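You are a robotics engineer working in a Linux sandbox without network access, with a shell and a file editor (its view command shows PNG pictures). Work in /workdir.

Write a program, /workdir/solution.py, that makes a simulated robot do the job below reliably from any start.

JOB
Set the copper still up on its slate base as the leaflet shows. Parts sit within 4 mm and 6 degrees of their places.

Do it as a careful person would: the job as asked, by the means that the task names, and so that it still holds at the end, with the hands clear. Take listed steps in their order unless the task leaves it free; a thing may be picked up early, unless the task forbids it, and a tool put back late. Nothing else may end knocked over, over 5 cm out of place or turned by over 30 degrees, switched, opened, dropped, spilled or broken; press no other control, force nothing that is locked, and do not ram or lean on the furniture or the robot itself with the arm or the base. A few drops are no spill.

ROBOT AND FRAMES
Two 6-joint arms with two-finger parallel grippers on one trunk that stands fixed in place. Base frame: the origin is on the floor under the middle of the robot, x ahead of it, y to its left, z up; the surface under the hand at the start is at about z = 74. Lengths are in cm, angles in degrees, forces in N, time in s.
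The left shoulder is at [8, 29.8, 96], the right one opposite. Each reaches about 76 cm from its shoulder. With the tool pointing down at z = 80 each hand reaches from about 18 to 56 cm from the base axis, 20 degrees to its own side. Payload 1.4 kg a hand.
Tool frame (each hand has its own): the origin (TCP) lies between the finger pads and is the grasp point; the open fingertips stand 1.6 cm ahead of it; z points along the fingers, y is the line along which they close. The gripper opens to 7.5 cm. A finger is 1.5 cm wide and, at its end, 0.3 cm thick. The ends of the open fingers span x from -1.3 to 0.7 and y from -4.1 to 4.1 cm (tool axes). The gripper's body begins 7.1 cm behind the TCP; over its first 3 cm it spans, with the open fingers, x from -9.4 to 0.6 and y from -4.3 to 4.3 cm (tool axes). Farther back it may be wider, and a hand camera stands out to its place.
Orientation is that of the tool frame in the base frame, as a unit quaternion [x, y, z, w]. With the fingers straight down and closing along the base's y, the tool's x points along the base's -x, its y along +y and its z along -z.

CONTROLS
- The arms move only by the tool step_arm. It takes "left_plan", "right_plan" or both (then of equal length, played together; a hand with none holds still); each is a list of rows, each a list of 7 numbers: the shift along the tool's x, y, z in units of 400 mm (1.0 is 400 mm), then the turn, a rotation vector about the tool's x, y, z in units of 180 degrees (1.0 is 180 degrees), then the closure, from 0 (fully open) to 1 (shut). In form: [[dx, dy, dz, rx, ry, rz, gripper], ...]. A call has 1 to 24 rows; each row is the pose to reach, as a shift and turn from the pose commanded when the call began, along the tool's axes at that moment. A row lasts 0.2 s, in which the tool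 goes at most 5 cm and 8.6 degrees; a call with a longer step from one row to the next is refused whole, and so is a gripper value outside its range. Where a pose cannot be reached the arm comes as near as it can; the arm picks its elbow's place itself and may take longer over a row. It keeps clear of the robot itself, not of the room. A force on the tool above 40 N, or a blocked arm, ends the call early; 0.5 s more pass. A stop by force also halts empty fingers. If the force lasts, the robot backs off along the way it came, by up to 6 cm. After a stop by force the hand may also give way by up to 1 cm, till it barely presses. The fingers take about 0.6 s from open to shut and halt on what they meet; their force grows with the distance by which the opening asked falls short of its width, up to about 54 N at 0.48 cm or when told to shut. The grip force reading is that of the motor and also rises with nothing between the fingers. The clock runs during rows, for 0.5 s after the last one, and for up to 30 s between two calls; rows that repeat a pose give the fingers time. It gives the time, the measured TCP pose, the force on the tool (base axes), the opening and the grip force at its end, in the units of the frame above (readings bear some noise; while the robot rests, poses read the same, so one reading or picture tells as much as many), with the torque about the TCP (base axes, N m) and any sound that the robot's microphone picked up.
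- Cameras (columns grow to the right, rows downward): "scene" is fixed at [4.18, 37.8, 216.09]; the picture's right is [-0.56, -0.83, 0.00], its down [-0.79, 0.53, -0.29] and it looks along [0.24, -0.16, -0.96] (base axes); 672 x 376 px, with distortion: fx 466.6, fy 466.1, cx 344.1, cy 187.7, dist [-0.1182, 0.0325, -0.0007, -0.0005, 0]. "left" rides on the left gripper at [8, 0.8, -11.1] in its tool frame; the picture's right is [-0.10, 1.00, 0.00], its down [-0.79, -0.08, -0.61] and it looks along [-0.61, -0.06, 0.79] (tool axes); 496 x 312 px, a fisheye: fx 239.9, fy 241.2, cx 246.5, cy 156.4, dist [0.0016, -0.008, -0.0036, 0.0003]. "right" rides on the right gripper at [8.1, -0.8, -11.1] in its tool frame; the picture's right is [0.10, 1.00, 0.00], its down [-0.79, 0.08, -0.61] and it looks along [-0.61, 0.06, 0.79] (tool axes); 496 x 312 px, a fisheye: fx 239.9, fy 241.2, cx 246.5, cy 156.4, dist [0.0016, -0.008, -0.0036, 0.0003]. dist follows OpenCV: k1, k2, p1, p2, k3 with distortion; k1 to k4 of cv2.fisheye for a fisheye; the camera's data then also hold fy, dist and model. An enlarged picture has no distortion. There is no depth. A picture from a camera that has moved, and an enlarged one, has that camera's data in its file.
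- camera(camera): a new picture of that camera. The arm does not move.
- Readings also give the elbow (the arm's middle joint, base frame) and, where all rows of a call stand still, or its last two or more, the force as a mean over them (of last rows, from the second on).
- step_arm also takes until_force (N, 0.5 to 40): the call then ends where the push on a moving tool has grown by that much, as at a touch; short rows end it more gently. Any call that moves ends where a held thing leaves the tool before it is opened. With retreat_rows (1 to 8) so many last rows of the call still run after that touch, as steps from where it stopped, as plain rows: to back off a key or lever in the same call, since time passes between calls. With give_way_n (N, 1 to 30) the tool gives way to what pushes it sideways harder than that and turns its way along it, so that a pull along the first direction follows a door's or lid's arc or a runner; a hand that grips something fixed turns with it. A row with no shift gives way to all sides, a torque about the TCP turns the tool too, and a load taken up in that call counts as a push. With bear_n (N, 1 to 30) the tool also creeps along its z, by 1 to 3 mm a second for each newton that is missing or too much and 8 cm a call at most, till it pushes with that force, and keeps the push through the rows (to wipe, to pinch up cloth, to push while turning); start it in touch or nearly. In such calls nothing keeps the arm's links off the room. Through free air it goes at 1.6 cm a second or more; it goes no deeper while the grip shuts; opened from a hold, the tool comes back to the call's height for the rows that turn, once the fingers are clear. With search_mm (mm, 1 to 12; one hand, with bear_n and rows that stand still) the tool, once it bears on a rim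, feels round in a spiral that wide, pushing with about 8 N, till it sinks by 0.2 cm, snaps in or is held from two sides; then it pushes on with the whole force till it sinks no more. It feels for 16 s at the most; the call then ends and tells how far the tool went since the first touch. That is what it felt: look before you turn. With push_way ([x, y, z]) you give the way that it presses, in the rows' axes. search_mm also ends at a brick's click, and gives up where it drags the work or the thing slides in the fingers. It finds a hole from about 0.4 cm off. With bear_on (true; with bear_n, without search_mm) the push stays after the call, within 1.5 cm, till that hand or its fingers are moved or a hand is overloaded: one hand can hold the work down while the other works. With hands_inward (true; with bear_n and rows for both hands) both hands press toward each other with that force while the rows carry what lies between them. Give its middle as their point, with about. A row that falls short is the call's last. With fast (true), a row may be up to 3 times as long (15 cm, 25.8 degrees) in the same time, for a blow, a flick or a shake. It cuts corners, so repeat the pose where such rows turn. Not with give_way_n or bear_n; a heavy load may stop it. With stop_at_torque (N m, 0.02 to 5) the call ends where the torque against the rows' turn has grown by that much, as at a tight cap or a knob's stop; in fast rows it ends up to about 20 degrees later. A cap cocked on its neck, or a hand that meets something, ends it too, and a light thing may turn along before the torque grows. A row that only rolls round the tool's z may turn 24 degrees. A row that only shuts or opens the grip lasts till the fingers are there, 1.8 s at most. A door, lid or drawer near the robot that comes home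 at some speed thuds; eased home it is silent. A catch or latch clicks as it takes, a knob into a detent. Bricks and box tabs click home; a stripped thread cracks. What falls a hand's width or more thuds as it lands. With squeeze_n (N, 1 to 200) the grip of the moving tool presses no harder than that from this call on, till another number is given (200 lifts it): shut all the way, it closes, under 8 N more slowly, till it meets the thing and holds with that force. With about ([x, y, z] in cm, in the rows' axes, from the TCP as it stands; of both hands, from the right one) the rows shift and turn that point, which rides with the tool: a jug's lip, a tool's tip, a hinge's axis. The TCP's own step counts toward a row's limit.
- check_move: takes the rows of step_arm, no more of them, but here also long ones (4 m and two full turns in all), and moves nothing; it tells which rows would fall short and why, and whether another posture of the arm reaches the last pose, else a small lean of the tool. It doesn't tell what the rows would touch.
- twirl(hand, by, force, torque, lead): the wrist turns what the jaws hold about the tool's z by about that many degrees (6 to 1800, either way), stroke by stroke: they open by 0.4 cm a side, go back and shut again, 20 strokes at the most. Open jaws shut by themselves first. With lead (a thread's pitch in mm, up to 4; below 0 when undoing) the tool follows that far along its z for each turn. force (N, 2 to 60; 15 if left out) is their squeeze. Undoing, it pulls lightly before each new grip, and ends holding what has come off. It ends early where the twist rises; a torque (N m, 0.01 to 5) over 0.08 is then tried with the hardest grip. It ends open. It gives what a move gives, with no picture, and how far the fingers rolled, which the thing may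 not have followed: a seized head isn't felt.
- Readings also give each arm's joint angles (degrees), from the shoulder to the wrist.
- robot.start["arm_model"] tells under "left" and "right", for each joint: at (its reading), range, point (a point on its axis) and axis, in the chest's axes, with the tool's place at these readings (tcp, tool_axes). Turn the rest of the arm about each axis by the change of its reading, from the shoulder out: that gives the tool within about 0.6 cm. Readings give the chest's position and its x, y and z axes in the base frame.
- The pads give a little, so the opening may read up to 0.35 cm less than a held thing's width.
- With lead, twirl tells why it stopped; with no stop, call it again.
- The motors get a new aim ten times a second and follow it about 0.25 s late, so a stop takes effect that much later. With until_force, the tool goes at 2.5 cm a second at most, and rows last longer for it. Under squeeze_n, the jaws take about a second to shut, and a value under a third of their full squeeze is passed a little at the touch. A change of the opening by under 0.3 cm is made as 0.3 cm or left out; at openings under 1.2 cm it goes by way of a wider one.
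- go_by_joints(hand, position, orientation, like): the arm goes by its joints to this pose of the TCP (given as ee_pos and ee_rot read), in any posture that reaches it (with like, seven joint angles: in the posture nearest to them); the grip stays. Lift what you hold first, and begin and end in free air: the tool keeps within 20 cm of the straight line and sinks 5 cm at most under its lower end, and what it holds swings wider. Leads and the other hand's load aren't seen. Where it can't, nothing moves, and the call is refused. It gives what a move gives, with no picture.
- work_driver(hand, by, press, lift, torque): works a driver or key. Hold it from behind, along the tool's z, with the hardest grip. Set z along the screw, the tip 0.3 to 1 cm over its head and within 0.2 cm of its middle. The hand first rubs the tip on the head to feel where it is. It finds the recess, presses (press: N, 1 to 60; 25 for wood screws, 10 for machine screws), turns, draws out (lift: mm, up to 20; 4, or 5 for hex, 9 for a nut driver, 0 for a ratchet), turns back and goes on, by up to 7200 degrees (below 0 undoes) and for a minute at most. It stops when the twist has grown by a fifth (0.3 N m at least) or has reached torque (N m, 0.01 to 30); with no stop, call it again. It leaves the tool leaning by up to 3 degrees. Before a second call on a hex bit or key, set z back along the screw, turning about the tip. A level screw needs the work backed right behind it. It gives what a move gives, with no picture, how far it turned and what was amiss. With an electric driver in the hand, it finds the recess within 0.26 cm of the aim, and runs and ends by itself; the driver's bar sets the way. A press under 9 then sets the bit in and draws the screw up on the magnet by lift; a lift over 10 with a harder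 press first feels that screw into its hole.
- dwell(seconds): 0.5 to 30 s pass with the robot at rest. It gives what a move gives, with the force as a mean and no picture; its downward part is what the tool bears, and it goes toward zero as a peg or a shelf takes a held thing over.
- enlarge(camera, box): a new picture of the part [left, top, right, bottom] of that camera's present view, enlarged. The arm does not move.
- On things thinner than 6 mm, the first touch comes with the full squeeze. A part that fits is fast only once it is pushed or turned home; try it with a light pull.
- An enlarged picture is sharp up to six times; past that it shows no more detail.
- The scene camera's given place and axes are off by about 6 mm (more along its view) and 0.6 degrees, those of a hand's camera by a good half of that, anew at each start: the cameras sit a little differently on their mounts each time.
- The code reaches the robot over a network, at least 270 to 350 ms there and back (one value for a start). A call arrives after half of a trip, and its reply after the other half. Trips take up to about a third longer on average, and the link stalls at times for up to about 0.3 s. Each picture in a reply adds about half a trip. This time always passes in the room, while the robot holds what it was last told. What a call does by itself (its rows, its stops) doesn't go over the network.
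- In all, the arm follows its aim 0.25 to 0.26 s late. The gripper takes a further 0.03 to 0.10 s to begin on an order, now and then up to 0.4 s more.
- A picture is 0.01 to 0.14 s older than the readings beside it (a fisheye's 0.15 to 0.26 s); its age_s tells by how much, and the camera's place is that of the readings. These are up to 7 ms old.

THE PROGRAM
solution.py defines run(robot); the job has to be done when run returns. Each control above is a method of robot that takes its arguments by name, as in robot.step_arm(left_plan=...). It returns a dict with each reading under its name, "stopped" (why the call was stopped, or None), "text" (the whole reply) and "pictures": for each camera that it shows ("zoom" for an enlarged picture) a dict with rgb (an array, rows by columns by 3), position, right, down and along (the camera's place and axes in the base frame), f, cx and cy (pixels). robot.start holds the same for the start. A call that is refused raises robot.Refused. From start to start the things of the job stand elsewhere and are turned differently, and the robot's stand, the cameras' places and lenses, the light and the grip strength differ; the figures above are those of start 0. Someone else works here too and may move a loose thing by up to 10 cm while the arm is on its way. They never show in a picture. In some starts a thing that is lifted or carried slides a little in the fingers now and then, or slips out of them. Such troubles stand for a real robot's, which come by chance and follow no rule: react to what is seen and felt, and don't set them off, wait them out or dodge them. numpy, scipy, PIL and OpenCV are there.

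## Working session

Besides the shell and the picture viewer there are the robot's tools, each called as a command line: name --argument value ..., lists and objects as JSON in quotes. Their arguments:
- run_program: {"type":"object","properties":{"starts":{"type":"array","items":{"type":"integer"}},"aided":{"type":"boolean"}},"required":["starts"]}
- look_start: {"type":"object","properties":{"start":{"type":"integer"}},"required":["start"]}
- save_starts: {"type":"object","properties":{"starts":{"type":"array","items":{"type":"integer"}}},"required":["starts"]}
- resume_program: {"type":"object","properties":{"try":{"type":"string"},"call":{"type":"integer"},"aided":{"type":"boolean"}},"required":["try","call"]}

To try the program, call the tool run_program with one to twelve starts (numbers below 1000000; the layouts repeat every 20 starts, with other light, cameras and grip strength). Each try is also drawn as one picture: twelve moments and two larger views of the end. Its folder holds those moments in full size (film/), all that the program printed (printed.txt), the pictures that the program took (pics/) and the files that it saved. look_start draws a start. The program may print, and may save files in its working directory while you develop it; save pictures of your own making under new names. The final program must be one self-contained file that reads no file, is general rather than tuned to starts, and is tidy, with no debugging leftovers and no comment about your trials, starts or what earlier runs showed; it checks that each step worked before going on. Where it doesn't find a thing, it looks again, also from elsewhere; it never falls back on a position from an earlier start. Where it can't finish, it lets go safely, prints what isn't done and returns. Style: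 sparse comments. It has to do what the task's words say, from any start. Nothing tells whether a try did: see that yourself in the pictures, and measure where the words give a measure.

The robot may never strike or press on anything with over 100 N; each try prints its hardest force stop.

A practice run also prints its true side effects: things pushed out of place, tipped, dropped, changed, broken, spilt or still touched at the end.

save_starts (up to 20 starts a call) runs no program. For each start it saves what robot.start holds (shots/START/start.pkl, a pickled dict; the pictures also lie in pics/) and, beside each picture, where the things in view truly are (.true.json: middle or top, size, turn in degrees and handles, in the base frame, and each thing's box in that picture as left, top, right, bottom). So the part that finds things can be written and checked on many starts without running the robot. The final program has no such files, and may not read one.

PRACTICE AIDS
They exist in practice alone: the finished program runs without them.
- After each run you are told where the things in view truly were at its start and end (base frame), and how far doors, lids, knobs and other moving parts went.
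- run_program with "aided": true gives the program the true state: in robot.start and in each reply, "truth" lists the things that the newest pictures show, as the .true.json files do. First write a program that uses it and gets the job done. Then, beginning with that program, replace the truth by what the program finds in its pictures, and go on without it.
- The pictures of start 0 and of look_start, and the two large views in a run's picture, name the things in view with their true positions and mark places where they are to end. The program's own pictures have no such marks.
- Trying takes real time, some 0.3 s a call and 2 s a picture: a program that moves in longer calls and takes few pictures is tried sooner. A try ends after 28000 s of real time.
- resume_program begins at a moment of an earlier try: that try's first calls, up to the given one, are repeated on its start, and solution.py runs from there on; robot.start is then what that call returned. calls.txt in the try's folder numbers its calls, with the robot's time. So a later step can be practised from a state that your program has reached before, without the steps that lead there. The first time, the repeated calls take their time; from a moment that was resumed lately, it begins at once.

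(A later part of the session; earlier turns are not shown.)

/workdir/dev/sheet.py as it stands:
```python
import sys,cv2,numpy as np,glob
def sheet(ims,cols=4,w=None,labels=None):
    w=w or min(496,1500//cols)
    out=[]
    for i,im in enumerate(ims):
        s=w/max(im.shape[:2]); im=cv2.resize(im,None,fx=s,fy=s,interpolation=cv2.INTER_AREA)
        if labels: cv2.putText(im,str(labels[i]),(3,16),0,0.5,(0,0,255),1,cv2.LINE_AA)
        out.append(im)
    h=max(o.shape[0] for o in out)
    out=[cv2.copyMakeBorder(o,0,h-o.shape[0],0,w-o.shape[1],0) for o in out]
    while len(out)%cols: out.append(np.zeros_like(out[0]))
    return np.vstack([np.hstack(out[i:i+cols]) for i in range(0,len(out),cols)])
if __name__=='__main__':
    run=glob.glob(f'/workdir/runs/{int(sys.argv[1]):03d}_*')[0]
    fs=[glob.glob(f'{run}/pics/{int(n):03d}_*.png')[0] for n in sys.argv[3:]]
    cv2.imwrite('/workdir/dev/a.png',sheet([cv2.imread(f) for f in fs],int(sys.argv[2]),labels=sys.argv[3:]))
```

```bash
cd /workdir; cat src/i_plan.py
```

```text
from h_find import *  # dev


# ---------------------------------------------------------------- choosing grasps

TURNS = turn(2, rad(np.arange(0, 360, 10)))
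ASKEW = 14


def opening(width):
    return min(round(2 * width) / 2 + 2, OPEN)


def clearance(tools, side, width, cloud):
    """The least distance between the hand, at each of its poses, and some points."""
    least = [np.zeros(0)]
    for k in range(0, len(tools), 100):
        P = apply(inv(tools[k:k + 100]), cloud).reshape(-1, 3).astype(np.float32)
        least.append(np.min([h.distance(P) for h in hand_hulls(side, width)], 0).reshape(-1, len(cloud)).min(1))
    return np.concatenate(least)


def spigots(name):
    return np.array([[-6.5, 0, 3.3], [6.5, 0, 0]] if name == "pipe" else [[0.0, 0, 0]])


def pinches(name, spare):
    """Tool poses with their origins at the pinch, with widths and costs."""
    if name == "pipe":
        roll, heading, tilt = rad(np.mgrid[-100:101:10, 0:181:180, -45:66:10]).reshape(3, -1)
        for k, cost in enumerate((4, 0, 2, 7)):
            x, _, z = NECK[k + 1] - NECK[k]
            G = shift((NECK[k] + NECK[k + 1]) / 2) @ turn(1, np.arctan2(-z, x)) @ turn(0, roll) @ aim(heading, tilt)
            yield G, 1.2, cost + np.abs(roll)
            flat = np.abs(roll) > rad(75)
            for back in (0.25, 0.5):
                yield G[flat] @ shift(-back * UP), 1.2, cost + np.abs(roll[flat]) + 8 * back
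    if spare:
        headings = rad([-20, 0, 20, 160, 180, 200] if name == "pipe" else [0])
        G = aim(headings[:, None], rad(np.arange(-180, 180, 10))).reshape(-1, 4, 4)
        for spigot, (height, width), back in product(spigots(name), HOLDS[name], (0, 0.45)):
            yield shift(spigot + height * UP) @ G @ shift(-back * UP), width, np.full(len(G), 5 * back + 4 * (width < 1))
        return
    tilts = np.arange(-50, 81 if name == "pipe" else 131, 5)
    for height, width, cost in GRIPS[name]:
        G, cost = shift(height * UP) @ aim(0, rad(tilts)), cost + np.abs(tilts - 35) / 25
        if name == "pipe":
            G, cost = (shift([-6.5, 0, 0]) @ TURNS[:, None] @ G).reshape(-1, 4, 4), np.tile(cost, len(TURNS))
        yield G, width, cost


@lru_cache(maxsize=None)
def grasps(name, spare):
    """Tool poses in the part's axes, by kind and by turn about the part, with each kind's width and cost.
    The spare ones serve only to move it about the table."""
    if name == "base":
        tilts = rad(np.arange(20, 51, 5))
        G = shift([[-6.5, 0, 1.85], [6.5, 0, 1.85]])[:, None, None] @ TURNS @ (aim(0, tilts) @ shift([-.55, 0, -1.58]))[:, None]
        return G.reshape(-1, len(TURNS), 4, 4), np.full(2 * len(tilts), 4.95), np.tile(4 * tilts, 2)
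    rows = []
    for G, width, cost in pinches(name, spare):
        G = G @ shift(-PAD)
        view, skin = turn(1, rad(37.6)) @ shift([-8, 0, 11.1]) @ inv(G), SHAPES[name].skin
        x, y, z = np.moveaxis(apply(view, spigots(name)), -1, 0)
        unseen = np.maximum(np.abs(np.arctan2(x, z)) - rad(28), np.abs(np.arctan2(y, z)) - rad(48)).clip(0).sum(1)
        ok = (norm(apply(view, skin), axis=2).min(1) > 6.5) & (clearance(G, 1, width, skin) > -0.15)
        if name == "pipe" and width > 1.3:
            ok &= clearance(G, 1, width, skin[skin[:, 0] > -5.6]) > 0.3
        ways = -G[:, :3, 2] if spare else way_out(G)
        for back in (0, 2, 4.5):
            ok[ok] = clearance(shift(back * ways[ok]) @ G[ok], 1, opening(width), skin) > 0.25
        rows.append((G[ok], np.full(ok.sum(), width), (cost + 6 * unseen * (not spare))[ok]))
    G, width, cost = map(np.concatenate, zip(*rows))
    return (G[:, None] if name == "pipe" else TURNS @ G[:, None]), width, cost


def rise(name, T, tool):
    """How far the hand must draw back to be well clear of a part at T."""
    return np.maximum(apply(T, SHAPES[name].corners)[:, 2].max() - tool[..., 2, 3], 0) + 4.0


class Site:
    """A pose at which a part is taken up or put down, with what it rests on there."""

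    def __init__(self, support, T, sink=0.0, free=0.0):
        self.support, self.T, self.sink, self.free, self.beside = support, T, sink, free, None

    @property
    def world(self):
        return self.support.world @ self.T if self.support else self.T


class Span(Site):
    """The pipe's seat, from the dome's neck to the coil's cup."""

    def __init__(self, dome, coil):
        super().__init__(dome, None, *STEPS["pipe"][2:])
        self.beside = coil

    @property
    def world(self):
        ends = np.array([apply(self.support.world, STEPS["pipe"][1]), apply(self.beside.world, [0, 0, 8.8])])
        x, y, z = ends[1] - ends[0]
        dip = np.arctan2(-z, np.hypot(x, y)) - np.arctan2(3.3, 13)
        return shift(ends.mean(0)) @ turn(2, np.arctan2(y, x)) @ turn(1, dip) @ shift(-spigots("pipe").mean(0))


def fold(name, cost):
    """The cost of each grasp if the part may be turned about its axis; tripods are best set as the leaflet has them."""
    least = cost.min(-1, keepdims=True) + np.zeros(cost.shape)
    if "tripod" in name:
        return np.minimum(least + ASKEW, np.min([np.roll(cost, k, -1) for k in (0, 12, 24)], 0))
    return least


class Planner(Finder):
    def seat(self, part):
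        if part.name == "pipe":
            return Span(self.things["dome"], self.things["coil"])
        support, at, sink, free = STEPS[part.name]
        return Site(self.things[support], shift(at), sink, free)

    def effort(self, arm, part, site, G, width, held=False):
        """What it costs the arm to have the part at the site with each of the grasps G."""
        T, least = shift(0.35 * held * UP) @ site.world, 0 if held else 3
        tools, width = (T @ G).reshape(-1, 4, 4), np.broadcast_to(width, G.shape[:-2]).ravel()
        near = site.support if site.support and site.support.name in STEPS else None
        around, cost = self.room(None, (part, near)), np.full(len(tools), np.inf)
        for w in np.unique(width):
            points, k = hand_points(arm.side, opening(w)), np.flatnonzero(width == w)
            k = k[(tools[k, 2, :3] @ points[::4].T).min(1) + tools[k, 2, 3] > TABLE]
            k = k[arm.solve(tools[k])[1] > least] if len(k) else k
            if not len(k):
                continue
            q, room = arm.solve(tools[k])
            out, left = arm.solve(shift(rise(part.name, T, tools[k])[:, None] * way_out(tools[k])) @ tools[k])
            room = np.min([room, left + 2, arm.solve(shift((site.free + 3) * UP) @ tools[k])[1] + 2], 0)
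            tips = (points[:, 2] > -1.2) & (not upright(site))
            crowding = around.arm_crowding(arm, q, points[~tips])
            if tips.any():
                crowding += around.grazing(apply(tools[k], points[tips]))
            cost[k] = 6 * np.exp(-room.clip(0) / 7) + np.maximum(crowding, around.arm_crowding(arm, out, points)) + HIT * (room <= least)
            k = k[cost[k] < HIT]
            if near and len(k):
                cloud = near.shape.skin[near.shape.skin[:, 2] > near.shape.high[2] - (9 if near.name == "pipe" else 1)]
                clear = clearance(tools[k], arm.side, opening(w), apply(near.world, cloud))
                cost[k] += HIT * (clear < 0.15) + 3 * (0.6 - clear).clip(0)
        return np.where(cost < HIT, cost, np.inf).reshape(G.shape[:-2])

    def efforts(self, part, site, spare=False):
        G, width, _ = grasps(part.name, spare)
        return np.array([self.effort(arm, part, site, G, width[:, None]) for arm in self.arms])

    def spots(self, part, count, shun=None):
        """Free places for a part, within the stretch of table on which things have been seen to stand."""
        table = cover(np.zeros(CELLS, np.uint8), np.vstack(self.footing), 1)
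        bare = np.uint8(self.room(None, (part,)).tops < TABLE + 0.1)
        inside, free = (cv2.distanceTransform(mask, cv2.DIST_L2, 5) * CELL for mask in (table, bare))
        points = self.rng.uniform([28, -45, TABLE], [60, 45, TABLE], (800, 3))
        size = part.shape.high[0] if upright(part) else part.shape.radius
        merit = np.minimum(free[cell(points)] - size - 2.5, 3 * (inside[cell(points)] - size)).clip(None, 5)
        merit[merit < 0] = -np.inf
        for point in shun or []:
            merit[norm((points - point)[:, :2], axis=1) < 22] = -np.inf
        found = []
        while len(found) < count and np.isfinite(merit.max()):
            found.append(points[np.argmax(merit - 0.1 * np.abs(points[:, 1]))])
            merit[norm(points - found[-1], axis=1) < 10] = -np.inf
        return [Site(None, shift(p)) for p in found]

    def vacant(self, part, site):
        cloud = apply(site.world, part.shape.skin)
        return self.room(None, (part, site.support)).crowding(cloud + 0.5 * UP) < HIT

    def slack(self, T):
        """The least room that the arms would have at any seat, were the base at T."""
        at, rooms = {"base": T}, []
        for name, (support, seat, _, _) in STEPS.items():
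            at[name], G = at[support] @ shift(seat - spigots(name)[0]), grasps(name, False)[0]
            G = G[apply(G[:, 0], hand_points(1, OPEN))[..., 2].min(1) > 0.4 - 3.3 * (name == "thermometer")]
            if name != "pipe":
                rooms.append(max(arm.solve(at[name] @ G[angle(G[:, 0, :3, 2], -UP) > 30].reshape(-1, 4, 4))[1].max() for arm in self.arms))
        return min(rooms)

    def stations(self, part, shun=None):
        """Where a part can wait for another grasp: stems go into a hole, the pipe swings round on its post."""
        rest, block = self.things["rest"], self.things["block"]
        if part.name == "pipe":
            sites = [Site(rest, shift([-6.5, 0, 0.4]) @ T @ shift([6.5, 0, 0]), 1, 1) for T in TURNS[::3]]
        elif part.name in STEMS:
            stem = STEMS[part.name]
            sites = [Site(block, shift([-7, 0, 2 - stem]), stem, stem), Site(rest, shift([-6.5, 0, 4.7 - stem]), stem, stem)]
        else:
            return self.spots(part, 6, shun)
        return [s for s in sites if s.support.known and self.vacant(part, s) and apply(s.world, spigots(part.name))[:, 0].min() > 24]

    def plan(self, part, goals):
        """The cost of getting the part to one of the goals with each grasp, and from each site on the way."""
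        own = grasps(part.name, False)[2][:, None]
        value = np.min([fold(part.name, self.efforts(part, goal)) for goal in goals], 0) + own
        stations = self.stations(part)
        tables = [self.efforts(part, site) for site in stations]
        onward = []
        for _ in range(2):
            onward = [(table + value).min() + 10 for table in tables]
            value = np.min([value, *[fold(part.name, table) + own + cost for table, cost in zip(tables, onward)]], 0)
        return value, [(goal, 0) for goal in goals] + list(zip(stations, onward))

    def detour(self, part, value):
        """The same for the spare grasps, by way of poses on the table. A part may be let go to topple into one."""
        name, own = part.name, grasps(part.name, True)[2][:, None]
        pairs = [[Site(None, spot.world @ laid(name, yaw @ turn(0, rad(tilt)))[0]) for tilt in tilts]
                 for spot, yaw, tilts in product(self.spots(part, 5), TURNS[::3], stances(name).items())]
        if not pairs:
            return np.inf, []
        onward = np.array([(self.efforts(part, still) + value).min() for still, _ in pairs])
        tables = np.array([[self.efforts(part, site, True).min(-1, keepdims=True) for site in pair] for pair in pairs])
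        for _ in range(3):
            costs = onward[:, None] + [0, 3 * part.shape.radius]
            value = (tables + costs[..., None, None, None]).min((0, 1)) + own + 10
            onward = np.minimum(onward, (tables[:, 0] + value).min((1, 2, 3)))
        return value, list(zip(sum(pairs, []), costs.ravel()))
```

```bash
cd /workdir; cat src/j_move.py src/k_job.py
```

```text
from i_plan import *  # dev


# ---------------------------------------------------------------- taking up and putting down

class Lost(Stopped):
    """A thing isn't where it was."""

    def __init__(self, thing):
        super().__init__(f"the {thing.name} is not where it was")
        self.thing = thing


class Blocked(Stopped):
    """A part can't be got at as things stand."""


def offset(part, frame, spin=np.eye(4)):
    """How far a part is off a pose in a frame: sideways and upward at its spigots, and its lean in degrees."""
    d = apply(inv(frame) @ part.world, spigots(part.name)) - apply(spin, spigots(part.name))
    return norm(d[:, :2], axis=1).max(), d[:, 2].max(), angle(part.world[:3, 2], (frame @ spin)[:3, 2])


class Worker(Planner):
    def below(self, site):
        """What a site rests on, from the table up."""
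        things = [site.beside, site.support]
        for thing in things:
            if thing and thing.name in self.seated and self.seat(thing).support not in things:
                things.append(self.seat(thing).support)
        return [thing for thing in self.things.values() if thing in things]

    def watch(self, arm, part, site=None, margin=1.0):
        """Looks at a part together with the place where it is to be."""
        support = site and site.support
        middles = [part.middle, *(apply(site.world, spigots(part.name)) if site else [])]
        points = np.vstack([apply(part.world, part.shape.corners), *[ball(p, 3.5) for p in middles]])
        points = np.vstack([ball(p, margin) for p in points[::5]])
        for _ in range(2):
            seen = [self.regard(eye, eye.enlarge(points), [part, support, site and site.beside], middles[-1])
                    for eye in (arm, self.other(arm)) if eye is arm or eye.onlooking]
            found = any(s[part] for s in seen) or (part.holder and seen[0][part] is None)
            if found and (seen[0].get(support) is not False or seen[-1][support]):
                return
        raise Lost(support if found else part)

    def look_on(self, arm, site):
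        """Brings the other hand to where its camera sees the site from the side."""
        other, target = self.other(arm), apply(site.world, spigots(arm.load.name)).mean(0) + 2 * UP
        if not (other.load or other.onlooking):
            with suppress(Stopped):
                other.grip(OPEN)
                self.travel(other, self.vantage(other, target, 31, 22, unit(target - arm.camera()[:3, 3])))
                other.onlooking = True

    def retreat(self, arm, part, tool, width):
        """The way out for the open hand: as nearly upward as the part allows."""
        ways, cloud = unit(way_out(tool) - np.outer([0, 0.5, 1.5, 9], tool[:3, 2])), apply(part.world, part.shape.skin)
        clear = [clearance(shift(np.outer([1, 2, 3, 4.5], way)) @ tool, arm.side, opening(width), cloud).min() for way in ways]
        return ways[np.argmax(np.minimum(clear, 0.15))]

    def take(self, arm, part, site, G, width):
        """Steers the open fingers round a thing and shuts them on it."""
        note("pick", part.name, arm.name, G)  # dev
        self.make_room(arm)
        arm.grip(opening(width))
        self.tried.append((part, (part.world @ G)[:3, :3]))
        lengths = rise(part.name, part.world, part.world @ G) + np.arange(0, 9, 1.5)
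        outs = shift(np.outer(lengths, self.retreat(arm, part, part.world @ G, width)))
        out = outs[np.argmax(self.room(arm).arm_crowding(arm, arm.solve(outs @ part.world @ G)[0], self.body(arm)) < HIT)]
        self.travel(arm, arm.solve(out @ part.world @ G)[0], settle=True)
        part.loosen(doubt(0.2, 0.5, 0.1, 0.02))
        self.watch(arm, part, site, 3.0)
        arm.learn()
        if norm(gap(arm.tool(), out @ part.world @ G)[3:]) > 0.7:
            arm.glide(out @ part.world @ G)
            self.watch(arm, part, site)
            arm.learn()
        for _ in range(4):
            arm.glide(part.world @ G)
            self.watch(arm, part, site)
            arm.learn()
            note("approach", gap(arm.tool(), part.world @ G))  # dev
            if norm(gap(arm.tool(), part.world @ G)[3:]) < 0.2:
                break
        arm.grip(min(width + 0.8, OPEN))
        arm.grip(0)
        note("closed", arm.width, width)  # dev
        if abs(arm.width + 0.1 - width) > 0.5:
            arm.grip(opening(width))
            arm.glide(out @ arm.tool())
            raise Lost(part)
        part.pass_to(arm)
        part.loosen(np.r_[rad([2, 2, 2]), 0.1, 0.15, 0.1])
        self.seated.discard(part.name)
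        self.sites.pop(part.name, None)
        arm.span = width

    def lift(self, arm, part, G, width):
        here = self.origin(part)
        self.take(arm, part, here, G, width)
        arm.glide(shift((here.free + 3) * UP) @ arm.tool())

    def release(self, arm):
        part = arm.load
        part.pass_to(None)
        part.loosen(doubt(0.05, 3, 0.3, 0.01) if part.name == "base" else doubt(1.5, 1.5, 0.08, 0.15))
        arm.grip(min(arm.span + 0.6, OPEN))
        arm.grip(opening(arm.span))
        arm.glide(shift(self.retreat(arm, part, arm.tool(), arm.span) * rise(part.name, part.world, arm.tool())) @ arm.tool())
        self.withdraw(arm)

    def hover(self, arm, site, spin, height, tolerance):
        """Steers the held part to this height over its site."""
        part = arm.load
        for _ in range(5):
            arm.glide(site.world @ shift(height * UP) @ spin @ inv(part.T))
            part.loosen(0.05 * SLIDE)
            self.watch(arm, part, site)
            arm.learn()
            aside, above, lean = offset(part, site.world, spin)
            note("hover", height, aside, above, lean)  # dev
            if aside < tolerance and lean < 1.5 and abs(above - height) < 0.35:
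                return

    def lower(self, arm, site, spin):
        """Lets the held part down into its site, and gives up where it catches or slips off."""
        part, frame = arm.load, site.world
        seated, depth = frame @ spin @ inv(part.T), max(site.sink - 0.55, 0.1)
        while True:
            arm.glide(shift(depth * frame[:3, 2]) @ seated, 0.25)
            part.loosen(0.2 * SLIDE)
            self.watch(arm, part)
            aside, above, lean = offset(part, frame, spin)
            note("lower", depth, aside, above, lean)  # dev
            if site.support and (aside > 0.5 or above > depth + 0.65):
                return False
            if above < 0.25 or depth < -0.6:
                return above < 0.25 or not site.support
            depth = max(depth - 2.5, 0.1) if depth > 0.4 and above < min(depth + 0.3, site.sink - 0.3) else depth - 0.3

    def place(self, arm, site, spin):
        part = arm.load
        note("place", part.name, arm.name, site)  # dev
        self.make_room(arm)
        self.travel(arm, arm.solve(site.world @ shift((site.free + 2.5) * UP) @ spin @ inv(part.T))[0], settle=True)
        if site.beside:
            self.look_on(arm, site)
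        part.loosen(0.5 * SLIDE)
        self.watch(arm, part, site, 2.5)
        arm.learn()
        for height in np.arange(site.free + 1.0, site.sink + 0.9, -2.5):
            self.hover(arm, site, spin, height, 0.25)
        aside = np.eye(4)
        for miss in range(4):
            self.hover(arm, site, aside @ spin, site.sink + 0.55, 0.13 if site.support else 0.5)
            if self.lower(arm, site, aside @ spin):
                break
            aside = shift(-0.1 * unit(apply(inv(site.world), part.world[:3, 3]) * [1, 1, 0]) + self.rng.normal(0, [0.04, 0.04, 0]))
            arm.glide(shift((site.sink + 0.7 - offset(part, site.world, spin)[1]) * UP) @ arm.tool())
            self.jostled(site, afresh=miss == 1)
            self.look_on(arm, site)
        else:
            raise Stopped(f"the {part.name} would not go in")
        self.sites[part.name] = site
        self.release(arm)
        self.jostled(site)
        self.watch(arm, part, site)

    def jostled(self, site, afresh=False):
        """Allows for a shift of what is under a site; afresh, forgets what was seen of the seated parts there."""
        for thing in self.below(site):
            thing.loosen(doubt(0.1, 0.2, 0.01 if thing.name == "base" else 0.04, 0.005))
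            if afresh and thing.name in self.seated:
                thing.loosen(doubt(5, 1, 1, 0.5))
                self.pin(thing)

    def pin(self, part):
        """Takes a part to be right in its seat."""
        seat = self.seat(part)
        if not seat.beside:
            self.belief.tie(part, seat.support, seat.T @ spin_of(inv(seat.world) @ part.world), doubt(0.3, 90, 0.1, 0.03))

    def lay_down(self, arm):
        """Lets a held part go just over a free spot, however it hangs."""
        part, points = arm.load, self.body(arm)
        held = np.array([pose(arm.tool()[:3, :3], np.zeros(3)), aim(0, 0.6)])
        held[:, 2, 3] = 0.5 - apply(held, points)[..., 2].min(1)
        tools = np.array([spot.world @ TURNS[:, None] @ held for spot in self.spots(part, 6)]).reshape(-1, 4, 4)
        if not len(tools):
            raise Stopped("no free spot")
        q, room = arm.solve(tools)
        fall = apply(tools @ part.T, part.shape.corners)[..., 2].min(1) - TABLE
        cost = self.room(arm).arm_crowding(arm, q, points) + HIT * (room < 5) + 6 * np.exp(-room.clip(0) / 7) + 2 * fall
        goal = tools[(cost + 2 * (np.arange(len(cost)) % 2)).argmin()]
        self.travel(arm, arm.solve(shift(4 * UP) @ goal)[0])
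        arm.glide(goal)
        self.release(arm)

    def choose(self, part, onward, options=None):
        """The cheapest way to take up a part, given each grasp's onward cost: cost, arm, grasp and its width."""
        G, width = options or grasps(part.name, False)[:2]
        cost = np.array([self.effort(arm, part, self.origin(part), G, width[:, None]) for arm in self.arms]) + onward
        for thing, R in self.tried:
            cost = cost + 4 * (thing is part) * np.exp(-(((part.world @ G)[..., :3, :3] - R) ** 2).sum((-1, -2)) / 0.25)
        k, kind, around = np.unravel_index(cost.argmin(), cost.shape)
        return cost.min(), self.arms[k], G[kind, around], width[kind]

    def origin(self, part):
        site = self.sites.get(part.name)
        if site and site.support:
            return Site(site.support, inv(site.support.world) @ part.world, site.sink, site.free)
        return Site(None, part.world)

    def transfer(self, part, goals, spare=False):
        """Brings a part to one of the goals, or to a station on the way; with a spare grasp, to another pose on the table."""
        value, options = self.plan(part, goals)
        if spare:
            value, options = self.detour(part, value)
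        if not part.holder:
            cost, arm, G, width = self.choose(part, value, grasps(part.name, spare)[:2])
            note("plan", part.name, cost)  # dev
            if not np.isfinite(cost):
                raise Blocked(f"no grasp will do for the {part.name}")
            self.lift(arm, part, G, width)
            self.watch(arm, part)
        arm = part.holder
        spins = TURNS[:1] if part.name == "pipe" else TURNS
        askew = ASKEW * (np.arange(len(spins)) % 12 > 0) * ("tripod" in part.name)
        cost = np.array([self.effort(arm, part, site, spins @ inv(part.T), arm.span, True) + onward + askew for site, onward in options])
        if not np.isfinite(cost.min()):
            self.lay_down(arm)
            raise Lost(part)
        k, spin = np.unravel_index(cost.argmin(), cost.shape)
        site, spin = options[k][0], spins[spin]
        if spare:
            site, spin = Site(None, shift(site.T[:3, 3])), pose(site.T[:3, :3], np.zeros(3)) @ spin
        self.place(arm, site, spin)
        return site in goals
from j_move import *  # dev


# ---------------------------------------------------------------- the job

class Builder(Worker):
    def inspect(self, thing):
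        """Looks at a thing from up to three sides. Tells whether it is where it is believed to be."""
        for elevation in (35, 55, 20):
            arm = min(self.arms, key=lambda a: norm(thing.middle[:2] - [6, 30 * a.side]) + 25 * bool(a.load))
            try:
                self.make_room(arm)
                self.travel(arm, self.vantage(arm, thing.middle, 20 + 1.5 * thing.shape.radius, elevation))
            except Stopped:
                continue
            picture = arm.enlarge(ball(thing.middle, thing.shape.radius + 7))
            if self.regard(arm, picture, [thing], thing.middle)[thing]:
                return True
        return False

    def sits(self, part):
        aside, above, lean = offset(part, self.seat(part).world)
        note("placed", part.name, aside, above, lean)  # dev
        return part.known and not part.holder and aside < 0.4 and abs(above) < 0.32 and lean < 5

    def settled(self, part):
        """Tells whether a part that was put down is in its seat; one that seems a little off gets another look."""
        seat = self.seat(part)
        if part.name not in self.sites or offset(part, seat.world)[0] > 1.5:
            return False
        if not self.sits(part):
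            for thing in filter(None, (part, seat.beside)):
                thing.loosen(doubt(1, 1, 0.15, 0.15))
            self.inspect(part)
        return self.sits(part)

    def refind(self, thing):
        """Finds a thing anew, and with it whatever it carried."""
        gone = [t for t in self.things.values() if t is thing or (t.name in self.seated and thing in self.below(self.seat(t)))]
        for t in gone:
            t.known = False
            self.seated.discard(t.name)
            self.sites.pop(t.name, None)
        for arm in self.arms:
            self.withdraw(arm)
            if not arm.load:
                arm.grip(OPEN)
        self.explore(gone, thing.middle * [1, 1, 0] + TABLE * UP)

    def recover(self, trouble):
        """Gets the hands clear and the belief right after a step has failed."""
        note("trouble", str(trouble))  # dev
        lost = getattr(trouble, "thing", None)
        for arm in self.arms:
            part = arm.load
            if part:
                arm.grip(0)
            if part and part.name == "base":
                self.release(arm)
            elif part and arm.width < min(0.5, arm.span - 0.6):
                note("dropped", part.name)  # dev
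                part.pass_to(None)
                lost, seat = part, self.seat(part)
                if seat.support.name in self.seated | {"base"} and offset(part, seat.world)[0] < 1:
                    part.put(seat.world @ spin_of(inv(seat.world) @ part.world), doubt(3, 3, 0.2, 0.2))
                    self.sites[part.name] = seat
            self.withdraw(arm)
        if lost and lost.holder:
            self.relock(lost.holder)
        elif lost and not ((lost.name not in STEPS or self.origin(lost).support) and self.inspect(lost)):
            self.refind(lost)
        elif lost and lost.name in self.seated and not self.sits(lost):
            self.seated.discard(lost.name)

    def bring(self, part, goals):
        for _ in range(3):
            if self.transfer(part, goals):
                return

    def make_way(self, part):
        """Moves the loose part that is most in the way of taking this one to its seat."""
        seat, G = self.seat(part), grasps(part.name, False)[0]
        others = [t for t in self.things.values() if self.loose(t) and t is not part and t.name != "pipe"]
        near = sorted(others, key=lambda t: min(norm(t.middle - part.middle), norm(t.middle - seat.world[:3, 3])))
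        for self.ignored in [[t] for t in near[:5]] + [near[:k] for k in (2, 3, 5)]:
            if np.isfinite(self.choose(part, self.plan(part, [seat])[0])[0]):
                blockers, self.ignored = self.ignored, []
                for blocker in blockers:
                    note("blocker", blocker.name)  # dev
                    self.bring(blocker, self.stations(blocker, [part.middle, seat.world[:3, 3]]))
                return True
        self.ignored = []
        return False

    def shunt(self, part):
        """Lays a part down anew, so that it can be taken in a way that suits its seat."""
        with suppress(Blocked):
            self.transfer(part, [self.seat(part)], spare=True)
            return True

    def fetch(self, dial):
        """Pinches the thermometer by its faces, which reaches farther, and lays it down nearer."""
        G = TURNS @ (shift([-1, 0, 2.2]) @ aim(0, rad(68)) @ turn(2, rad([90, -90])) @ shift(-UP))[:, None]
        cost, arm, G, _ = self.choose(dial, 0, (G, np.full(2, 0.7)))
        if np.isfinite(cost):
            self.lift(arm, dial, G, 1.2)
            self.lay_down(arm)
            self.refind(dial)
        return np.isfinite(cost)

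    def unblock(self, part):
        if not upright(part):
            return self.shunt(part) or self.make_way(part)
        return self.make_way(part) or (part.name == "thermometer" and self.fetch(part)) or self.shunt(part)

    def draw_near(self):
        """Slides the base toward the robot by one of its rings, if a tower would stand at the end of the arms' reach."""
        base = self.things["base"]
        slack = self.slack(base.T)
        note("slack", slack)  # dev
        if slack > 20:
            return
        G, width, own = grasps("base", False)
        here, room, best = self.origin(base), self.room(None, (base,)), (slack + 2, None)
        for heading in rad([180, 160, 200, 140, 220]):
            for length in np.arange(1.5, 10, 1.5):
                T = shift([length * np.cos(heading), length * np.sin(heading), 0]) @ base.T
                if room.crowding(apply(shift(2.4 * UP) @ T, base.shape.skin) * [1, 1, 0] + (TABLE + 2.4) * UP) > 1:
                    break
                slack = self.slack(T)
                best = max(best, (min(slack, 26) - 0.6 * length, T), key=lambda b: b[0])
                if slack > 26:
                    break
        if best[1] is None:
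            return
        cost, arm, G, width = self.choose(base, self.efforts(base, Site(None, best[1])) + own[:, None])
        if not np.isfinite(cost):
            return
        self.take(arm, base, here, G, width)
        way, command = best[1][:3, 3] - here.world[:3, 3], arm.tool(arm.aimed)
        for _ in range(3):
            left = (best[1][:3, 3] - base.world[:3, 3]) @ unit(way)
            note("pull", left)  # dev
            if left < 0.7:
                break
            command = shift(left * unit(way)) @ command
            arm.glide(command)
            base.loosen(np.r_[rad([3, 3, 3]), 0.4, 0.4, 0.4])
            self.watch(arm, base)
        arm.glide(arm.tool())
        self.release(arm)
        base.put(shift(base.T[:3, 3] * [1, 1, 0] + TABLE * UP) @ spin_of(base.T), doubt(0.1, 4, 0.7, 0.03))
        self.watch(arm, base)

    def step(self, part):
        """One go at seating a part."""
        for arm in self.arms:
            if arm.load and arm.load is not part:
                self.bring(arm.load, self.stations(arm.load))
        if not (part.name in self.sites and self.sits(part)):
            self.transfer(part, [self.seat(part)])
        if self.settled(part):
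            self.pin(part)
            self.seated.add(part.name)

    def build(self):
        for arm in self.arms:
            self.park(arm)
            for _ in range(3):
                if self.gauge(arm):
                    break
                self.travel(arm, self.vantage(arm, np.array([45, 35 * arm.side, TABLE]), 35, 60))
        self.explore(self.things.values())
        tries = dict.fromkeys(STEPS, 0)
        while len(self.seated) < len(STEPS):
            part = self.things[next(name for name in STEPS if name not in self.seated)]
            tries[part.name] += 1
            if tries[part.name] > 14:
                raise Stopped(f"the {part.name} would not be seated")
            missing = [t for t in self.things.values() if not t.known and (t.name in STEPS or t.name == "base")]
            if missing:
                raise Stopped("not found: " + ", ".join(t.name for t in missing))
            try:
                try:
                    if not self.seated and not part.holder:
                        self.draw_near()
                    self.step(part)
                except Blocked:
                    if not self.unblock(part):
                        tries[part.name] += 3
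                        raise Lost(part)
            except Stopped as trouble:
                self.recover(trouble)

    def finish(self):
        """Puts down whatever is held and takes the hands away."""
        for arm in self.arms:
            with suppress(Stopped):
                if arm.load:
                    self.bring(arm.load, self.stations(arm.load) + self.spots(arm.load, 6))
            with suppress(Stopped):
                self.withdraw(arm)
                if arm.load:
                    self.lay_down(arm)
                self.park(arm)


def run(robot):
    builder = Builder(robot)
    try:
        builder.build()
    except Stopped as trouble:
        print(f"Stopped: {trouble}")
    builder.finish()
    left = [name for name in STEPS if name not in builder.seated]
    print("Not in place: " + ", ".join(left) if left else "The still is set up.")
```

```bash
cd /workdir/dev; cat at.py cl.py; cat e9.py e10.py; cat sum.sh; cat replay.py | head -80
```

```text
# rebuilds the belief at logged pictures
from sv import *
from tr import track
class R0: pass
def moments(n,want):
    P,S=views(n,want); r=R0(); r.start=next(stream(n))[1]
    for k in sorted(P):
        if k not in S: continue
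        s=S[k]; b=Builder(r); arm=b.arms[s['arm']=='right']; arm.q,arm.e,arm.width=s['q'],s['e'],s['width']
        o=b.other(arm); o.q=ik(o.side,s['tools'][o.name][0])[0]; b.belief.P*=0.015
        for m,T in s['things'].items(): b.things[m].put(T,doubt(.2,.5,.08,.05))
        b.footing=[apply(t.world,t.shape.corners) for t in b.things.values() if t.known]
        tru={NAMES.get(t['name']):t for t in P[k][4] or []}
        yield k,b,arm,getpic(P[k]),tru
if __name__=='__main__':
    n,name=sys.argv[1:3]
    for k,b,arm,pic,tru in moments(n,range(int(sys.argv[3]),int(sys.argv[4]))):
        th=b.things[name]; th.known=False
        if name not in tru: continue
        c=np.array(tru[name]['centre']); X=apply(inv(arm.camera()),c[None])
        if not pic.shows(X,b.blockers(arm),20)[0]: continue
        col=b.colours(arm,pic); share=col.of(name); out=[]
        for tilt in {0,*stances(name)}:
            pr=col.proposals(name,tilt,b.level,12); near=sum(norm(apply(T,th.shape.middle)-c)<3 for T in pr)
            ss=[s for s in b.sightings(arm,pic,col,th,tilt) if norm(s.middle-c)<3.5]
            if ss:
                s=max(ss,key=lambda s:s.merit); T=arm.camera()@s.match.T
                out.append(f't{tilt}[{near}]: m{s.merit:.2f} s{s.match.score:.2f} on{col.agreement(name,T[None],share)[0,0]:.2f} sp{col.spill(th.shape,s.match.T,share):.2f} sh{s.shown:.1f}')
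            else: out.append(f't{tilt}[{near}]')
        print(k,f'd{norm(X):.0f}',' '.join(out))
# cl.py cols W run:pic:thing ... : close-up of a thing's true place, best fitting stance drawn in
from at import *
from sheet import sheet
def best(b,arm,pic,th,t):
    c=np.array(t['centre']); tilt=t['tilt']; th.known=False; bl=b.blockers(arm); back=inv(arm.camera()); out=[]
    for T in resting(th.name,tilt):
        T=shift(c-apply(T,th.shape.middle))@T; R=both(back)
        out.append(pic.fit(th.shape,back@T,R@np.diag(doubt(5,10 if tilt%180 or th.name in YAWS else .1,1,.4)**2)@R.T,bl,2))
    return max(out,key=lambda m:m.score)
if __name__=='__main__':
    ims=[]; W=int(sys.argv[2])
    for a in sys.argv[3:]:
        n,k,name=a.split(':')
        for k,b,arm,pic,tru in moments(n,[int(k)]):
            th=b.things[name]; m=best(b,arm,pic,th,tru[name]); u=pic.project(apply(m.T,th.shape.corners)); c=(u.min(0)+u.max(0))/2; z=W/2/((u.max(0)-u.min(0)).max()*.65)
            for d in (0,1):
                im=cv2.resize(pic.rgb.astype('u1'),None,fx=z,fy=z,interpolation=cv2.INTER_CUBIC)
                if d: draw(pic,[(th.shape,m.T)],z,[],im=im,col=(0,255,0),step=3)
                im=cv2.getRectSubPix(im,(W,W),tuple(c*z))[::-1,::-1,::-1].copy(); cv2.putText(im,f'{a} {m.score:.2f}',(4,14),0,.45,(0,0,255),1); ims.append(im)
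    cv2.imwrite('a.png',sheet(ims,int(sys.argv[1])))
from rec import *  # dev
job=run
def run(robot):
    R=Rec(robot)
    try: job(R)
    except Exception: R.say(traceback.format_exc()); print('CRASH',traceback.format_exc()[-300:])
    print(round(R.t),round(time.process_time()))
from rec import *  # dev
job=run
CHANCE=dict.fromkeys(STEPS,0.25)|{'pipe':0.45,'thermometer':0.35}
def run(robot):
    R=Rec(robot)
    rng=np.random.default_rng(int(abs(robot.start['left_ee_pos'][0])*1000)+int(abs(robot.start['right_ee_pos'][1])*100))
    todo={n for n in STEPS if rng.random()<CHANCE[n]}; R.say('TODO '+' '.join(todo))
    follow=getattr(Arm.follow,'orig',Arm.follow)
    def f(s,path,settle=False):
        if not (settle and s.load and s.load.name in todo): return follow(s,path,settle)
        todo.discard(s.load.name); path=[s.aimed,*path]
        Q=np.vstack([s.rows_to(a,b,0.7) for a,b in zip(path,path[1:])]); k=max(min(int(rng.integers(4,9)),len(Q)-4),1); Q=Q[:k+3]
        s.trust,s.onlooking=0,False
        s.closure=np.where(np.arange(len(Q))<k,1.0,max(1-(s.span+2.5)/OPEN,0))
        try: s.play(Q)
        finally: s.closure=1.0
        raise Stopped('induced')
    f.orig=follow; Arm.follow=f
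    try: job(R)
    except Exception: R.say(traceback.format_exc()); print('CRASH',traceback.format_exc()[-300:])
    print(round(R.t),round(time.process_time()))
#!/bin/bash
# sum.sh run.start : short digest of a log
for n in "$@"; do d=/workdir/runs/$(printf %03d ${n%.*})_start${n#*.}; echo "== $n"
python3 - $d <<'P'
import sys,re
out=[]; low=0
for l in open(sys.argv[1]+'/log.txt'):
    w=l.split()
    if not w: continue
    if w[0]=='PICK':
        m=re.match(r'PICK (.*) (left|right) tilt (\d+) t=(\d+) c(\d+)',l); out.append(f"{'' if out else 't='+m[4]+' '}{m[1][:5]}{m[2][0].upper()}{m[3]}")
    elif w[0]=='PLACE' and 'on None' in l or w[0]=='PLACE' and re.search('on (rest|block)',l): out.append('>st')
    elif w[0]=='TROUBLE': out.append('\n  !'+re.sub(r'the |is not where it was|stopped in row|; the commanded pose is now the measured one| t=\d+','',l[8:].strip())[:60])
    elif w[0] in('SOUND','relock','dropped','blocker','Traceback'): out.append('['+' '.join(w)[:60]+']')
    elif w[0]=='placed':
        a,b,c=map(float,w[-3:])
        if a<3 and (a>.25 or abs(b)>.2 or c>3) and out[-1]!=f'({a},{b},{c})': out.append(f'({a},{b},{c})')
    elif w[0]=='hover': low=0
    elif w[0]=='lower':
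        low+=1
        if float(w[2])>.5 or float(w[3])>float(w[1])+.65: out.append('miss')
print(' '.join(out))
P
done
# replays a logged run through a program (same calls assumed)
from lg import *
import os,time
def stream(n):
    f=open(rundir(n)+'/log.pkl','rb')
    while True:
        try: yield pickle.load(f)
        except EOFError: return
class End(BaseException): pass
class Replay:
    Refused=ValueError
    def __init__(s,n):
        s.d=rundir(n); s.L=[e for e in stream(n) if e[0] in('start','step','pic')]; s.start=s.L[0][1]; s.i=0; s.png=sorted(glob.glob(s.d+'/pics/*zoom.png'),key=lambda f:int(os.path.basename(f).split('_')[0]))
    def nxt(s,k):
        s.i+=1
        if s.i>=len(s.L) or s.L[s.i][0]!=k: raise End(s.i)
        return s.L[s.i]
    def step_arm(s,**k): return s.nxt('step')[3]
    def enlarge(s,**k):
        e=s.nxt('pic'); z=dict(e[3]); z['rgb']=cv2.imread(s.png[e[1]-1])[...,::-1] if e[1]<=len(s.png) else cv2.imdecode(z['rgb'],1)[...,::-1]
        return dict(pictures=dict(zoom=z),truth=e[4])
if __name__=='__main__':
    import importlib; m=importlib.import_module(sys.argv[1])
    for n in sys.argv[2:]:
        r=Replay(n); d=f'/tmp/rp{n}'; os.makedirs(d,exist_ok=True); os.chdir(d)
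        try: m.run(r)
        except End as e: print('end',e,len(r.L))
```

```bash
cd /workdir/dev; cat rec.py names.py ops.py; cat mv.py tr.py; ls ../runs | tail -30
```

```text
from ops import *  # dev
import pickle,time,traceback
if 'HOOK' not in globals():
    HOOK=[]
    def note(*a): [h(*a) for h in HOOK]
class Rec:
    """logs all that passes"""
    def __init__(s,robot):
        s.r=robot; s.start=robot.start; s.Refused=robot.Refused; s.f=open('log.pkl','wb'); s.txt=open('log.txt','w'); s.n=0; s.np=0; s.t=0; s.truth=robot.start.get('truth'); HOOK[:]=[s.note]; s.line=''
        s.put('start',{k:v for k,v in robot.start.items()}); record_ops(s.put)
    def put(s,*a): pickle.dump(a,s.f); s.f.flush()
    def say(s,x): s.txt.write(x+'\n'); s.txt.flush()
    def step_arm(s,**k):
        r=s.r.step_arm(**k); s.n+=1; s.t=r.get('t',0); s.put('step',s.n,k,{a:b for a,b in r.items() if a not in('pictures','text','truth')})
        if r['stopped']: s.say(f"  STOP call {s.n}: {r['stopped']} | {r['text'][:80]!r}")
        if 'sound' in r.get('text','').lower() or 'heard' in r.get('text','').lower(): s.say('  SOUND '+' '.join(l for l in r['text'].split('\n') if 'sound' in l.lower() or 'heard' in l.lower())[:100])
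        return r
    def enlarge(s,**k):
        r=s.r.enlarge(**k); s.n+=1; s.np+=1; z=dict(r['pictures']['zoom']); s.truth=r.get('truth')
        z['rgb']=cv2.imencode('.jpg',z['rgb'][...,::-1],[1,97,cv2.IMWRITE_JPEG_SAMPLING_FACTOR,cv2.IMWRITE_JPEG_SAMPLING_FACTOR_444])[1]; s.put('pic',s.np,k,z,s.truth); return r
    def note(s,k,*a):
        f=lambda v:' '.join(f'{x:.2f}' for x in np.ravel(v))
        if k=='see': s.line+=f' {a[0][:6]}:{a[2]*100:.0f}'+(f'({a[1]*100:.0f})' if a[1]!=a[2] else '')
        elif k=='looked':
            b,arm=a; s.put('state',s.np,dict(arm=arm.name,q=arm.q,e=arm.e,width=arm.width,cam=arm.camera(),tool=arm.tool(),tools={x.name:(x.tool(),x.width) for x in b.arms},things={n:t.world for n,t in b.things.items() if t.known},line=s.line))
            s.say(f'   p{s.np} c{s.n}{s.line}'); s.line=''
        elif k=='pick': s.say(f'PICK {a[0]} {a[1]} tilt {angle(a[2][:3,2],-UP):.0f} t={s.t:.0f} c{s.n} cpu {time.process_time():.0f}')
        elif k=='place': s.say(f'PLACE {a[0]} {a[1]} on {a[2].support and a[2].support.name} t={s.t:.0f} c{s.n}')
        elif k=='trouble': s.say(f'TROUBLE {a[0]} t={s.t:.0f} c{s.n}')
        elif k=='approach': s.say('     appr '+f(a[0][3:]))
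        else: s.say('     '+k+' '+' '.join(x if isinstance(x,str) else str(int(x)) if isinstance(x,(bool,np.bool_)) else f(x) for x in a))
import sys; sys.path.insert(0,'/workdir/src')  # dev
from k_job import *  # dev
NAMES={'leaflet':'leaflet','slate base':'base','pipe rest':'rest','parts block':'block','spirit burner':'burner','blue bottle':'bottle','bottle funnel':'funnel','low tripod':'low tripod','tall tripod':'tall tripod','copper pot':'pot','cooling bucket':'bucket','steam plate':'steam plate','cooling coil':'coil','copper column':'column','lavender basket':'basket','copper dome':'dome','swan-neck pipe':'pipe','dial thermometer':'thermometer'}
def truth_poses(tr):
    out={}
    for t in tr:
        if t['name'] in NAMES and t['tilt']<3: out[NAMES[t['name']]]=shift([*t['centre'][:2],t['foot_top_z'][0]])@turn(2,rad(t['yaw']))
    if 'pipe' in out and 'rest' not in out: out['rest']=shift([0,0,-.4])@out['pipe']
    if 'rest' in out and 'pipe' not in out: out['pipe']=shift([0,0,.4])@out['rest']
    return out
from names import *  # dev
def record_ops(put):
    """logs the belief's operations, so that the filter can be run again offline"""
    depth=[0]
    def wrap(cls,name,enc,after=False):
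        f=getattr(cls,name); f=getattr(f,'orig',f)
        def g(s,*a,**k):
            top=not depth[0]; depth[0]+=1
            if top and not after: put('op',name,*enc(s,*a,**k))
            try: return f(s,*a,**k)
            finally:
                depth[0]-=1
                if top and after: put('op',name,*enc(s,*a,**k))
        g.orig=f; setattr(cls,name,g)
    wrap(Thing,'put',lambda s,T,sg:(s.name,T,sg)); wrap(Thing,'loosen',lambda s,sg:(s.name,sg)); wrap(Thing,'pass_to',lambda s,a:(s.name,a and a.name))
    wrap(Bench,'see',lambda s,a,p,t,*r,**k:(a.name,t.name,r,k)); wrap(Bench,'regard',lambda s,a,p,m,*f:(a.name,[t.name for t in m if t],*f)); wrap(Bench,'gauge',lambda s,a:(a.name,),True)
    wrap(Belief,'tie',lambda s,a,b,T,sg:(a.name,b.name,T,sg))
    wrap(Bench,'accept',lambda s,a,t,m:(a.name,t.name,m.__dict__)); wrap(Bench,'relock',lambda s,a:(a.name,),True)
# mv.py cols width run:pic[:thing][:raw] ... : like sv.py, over several runs
import sys,subprocess,cv2
from sheet import sheet
cols,W=int(sys.argv[1]),sys.argv[2]; runs={}
for a in sys.argv[3:]: runs.setdefault(a.split(':')[0],[]).append(a.split(':',1)[1])
ims={}
for n,v in runs.items():
    subprocess.run(['python3','sv.py',n,str(len(v)),W,*v],check=True); im=cv2.imread('a.png'); w=im.shape[1]//len(v)
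    for k,x in enumerate(v): ims[n+':'+x]=im[:,k*w:k*w+w].copy(); cv2.putText(ims[n+':'+x],n,(4,36),0,.5,(0,0,255),1)
cv2.imwrite('a.png',sheet([ims[a] for a in sys.argv[3:]],cols))
# tr.py run name : true poses of a thing in the pictures where they change
from replay import *
from names import *
def track(n,name,lo=0):
    last=None; out=[]
    for e in stream(n):
        if e[0]=='pic' and e[4] and e[1]>=lo:
            for t in e[4]:
                if NAMES.get(t['name'])==name:
                    s=(np.round(t['centre'],1).tolist(),t['tilt'],t['yaw'])
                    out.append(f'p{e[1]} {s}' if s!=last else f'{e[1]}'); last=s
    return ' '.join(out)
if __name__=='__main__': print(track(sys.argv[1],sys.argv[2],int(sys.argv[3]))[:int(sys.argv[4])])
017_start48
017_start51
017_start52
017_start55
018_start44
018_start45
018_start54
018_start56
018_start57
018_start59
018_start60
018_start71
019_start61
019_start62
019_start63
019_start67
019_start69
019_start70
019_start73
019_start78
020_start61
020_start62
020_start63
020_start64
020_start69
020_start70
020_start73
020_start74
020_start78
020_start79
```

```bash
cd /workdir/dev; ./sum.sh 20.70 20.62 20.63 20.64; python3 tr.py 20.70 funnel 0 900; echo; python3 tr.py 20.62 funnel 40 900; echo; python3 at.py 20.70 funnel 42 102 | head -40
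```

```text
== 20.70
t=103 burneL35 bottlL35 funneR35 
  !funnel  c101
== 20.62
t=100 burneL35 bottlR35 
  !bottle  c72 bottlR35 
  !induced c95 [dropped bottle] bottlR70 funneR35 [SOUND heard: thud] 
  !induced c156 [dropped funnel]
== 20.63
t=139 burneL55 bottlR35 funneR35 low tR40 tall R35 potL45 
  !induced c207 [dropped pot] potL45 buckeR35 [SOUND heard: thud] 
  ! 14 (right hand): held thing left tool c264 [dropped bucket] buckeR35 steamR35 coilR35 columL50 baskeR35 domeR55 pipeR30 
  ! 7 (right hand): held thing left tool c479 [dropped pipe] pipeR54 
  !induced c502 [dropped pipe] pipeR54 
  !pipe  c527 
  !pipe  c578 pipeR60 
  !pipe  c598
== 20.64
t=99 burneL35 [SOUND heard: thud] 
  !induced c48 [dropped burner] burneL25 bottlL40 funneL45 
  !funnel  c112 funneL50 low tL35 tall R80 potL35 
  !induced c250 [dropped pot] potL35 buckeL55 
  !induced c303 [dropped bucket] buckeL50 steamL35 coilL60 columL35 
  !induced c437 [dropped column] columL110 >st columR65 baskeL35 
  !induced c524 [dropped basket] baskeL35 domeL60 
  ! 6 (left hand): held thing left tool c571 [dropped dome] domeL65 pipeL47 
  !induced c634 [dropped pipe] pipeL88 >st pipeL88 >st miss miss 
  ! 7 (left hand): arm was blocked (forearm on something outsid >st miss 
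  ! 7 (left hand): arm was blocked (forearm on something outsid >st 
  ! 9 (left hand): arm was blocked (forearm on something outsid >st miss 
  ! 7 (left hand): arm was blocked (forearm on something outsid >st miss 
  ! 6 (left hand): arm was blocked (forearm on something outsid >st miss 
  ! 5 (left hand): arm was blocked (forearm on something outsid >st miss 
  ! 5 (left hand): arm was blocked (forearm on something outsid >st miss 
  ! 7 (left hand): arm was blocked (forearm on something outsid >st miss 
  ! 7 (left hand): arm was blocked (forearm on something outsid >st miss 
  ! 7 (left hand): arm was blocked (forearm on something outsid >st miss 
  ! 6 (left hand): arm was blocked (forearm on something outsid >st miss 
  ! 7 (left hand): arm was blocked (forearm on something outsid >st miss
p1 ([46.5, -35.3, 75.6], 0, -177.0) 2 3 4 5 6 7 8 9 10 11 12 13 14 15 16 17 18 19 20 21 22 23 24 25 26 27 28 29 30 31 32 33 34 35 36 37 38 39 p40 ([45.2, -27.9, 75.2], 60, -173.0) 41 42 43 44 45 46 47 48 49 50 51 52 53 54 55 56 57 58 59 60 61 62 63 64 65 66 67 68 69 70 71 72 73 74 75 76 77 78 79 80 81 82 83 84 85 86 87 88 89 90 91 92 93 94 95 96 97 98 99 100 101

p40 ([49.4, -48.0, 75.6], 0, -174.0) 41 42 43 44 45 46 47 48 49 50 51 52 53 54 p55 ([49.3, -48.0, 78.3], 1, -174.0) p56 ([62.9, -46.7, 75.6], 180, -57.0) 57 58 59 60 61 62 63 64 65 66 67 68 69 70 71 72 73 74 75 76 77 78 79 80 81 82 83 84 85 86 87 88 89 90 91 92 93 94 95 96 97 98 99 100 101 102 103 104 105 106 107 108 109 110 111 112 113 114

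42 d42 t0[3] t180[3] t60[12]: m0.52 s0.41 on0.35 sp0.02 sh1.0
43 d49 t0[0] t180[0] t60[0]
45 d26 t0[0] t180[1] t60[4]
46 d49 t0[0] t180[0] t60[0]
50 d44 t0[0] t180[0] t60[0]
60 d59 t0[0] t180[0] t60[0]
61 d44 t0[0] t180[0] t60[0]
70 d58 t0[0] t180[0] t60[0]
73 d59 t0[0] t180[0] t60[0]
78 d46 t0[0] t180[0] t60[0]
81 d43 t0[0] t180[0] t60[0]
91 d42 t0[1] t180[1] t60[12]: m0.47 s0.41 on0.22 sp0.03 sh1.0
93 d45 t0[0] t180[0] t60[0]
94 d60 t0[0] t180[0] t60[0]
100 d57 t0[0] t180[0] t60[0]
```

```bash
cd /workdir/dev; rm -f a.png; python3 cl.py 6 240 20.70:42:funnel 20.70:45:funnel 20.70:43:funnel 20.70:50:funnel 20.70:91:funnel 20.62:58:funnel 20.62:59:funnel 20.70:3:funnel 20.62:54:funnel 2>&1 | tail -3; python3 at.py 20.62 funnel 57 120 | head -30
```

```text
57 d50 t0[0] t180[0] t60[0]
59 d44 t0[1] t180[1]: m0.58 s0.48 on0.25 sp0.00 sh1.0 t60[8]: m0.54 s0.45 on0.26 sp0.01 sh1.0
60 d27 t0[1] t180[1]: m0.53 s0.44 on0.22 sp0.00 sh1.0 t60[12]
62 d66 t0[0] t180[0] t60[0]
76 d62 t0[0] t180[0] t60[0]
77 d40 t0[1] t180[1]: m0.57 s0.48 on0.24 sp0.00 sh1.0 t60[12]: m0.53 s0.43 on0.27 sp0.01 sh1.0
78 d26 t0[1] t180[1]: m0.54 s0.45 on0.23 sp0.01 sh1.0 t60[12]
90 d56 t0[0] t180[0] t60[0]
92 d42 t0[1] t180[1]: m0.57 s0.48 on0.24 sp0.01 sh1.0 t60[12]: m0.57 s0.47 on0.27 sp0.01 sh1.0
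93 d26 t0[1] t180[1] t60[12]
94 d62 t0[0] t180[0] t60[0]
97 d60 t0[0] t180[0] t60[0]
109 d43 t0[1] t180[1]: m0.56 s0.47 on0.23 sp0.00 sh1.0 t60[12]: m0.56 s0.46 on0.27 sp0.01 sh1.0
110 d27 t0[1] t180[1]: m0.48 s0.41 on0.20 sp0.01 sh1.0 t60[12]
```

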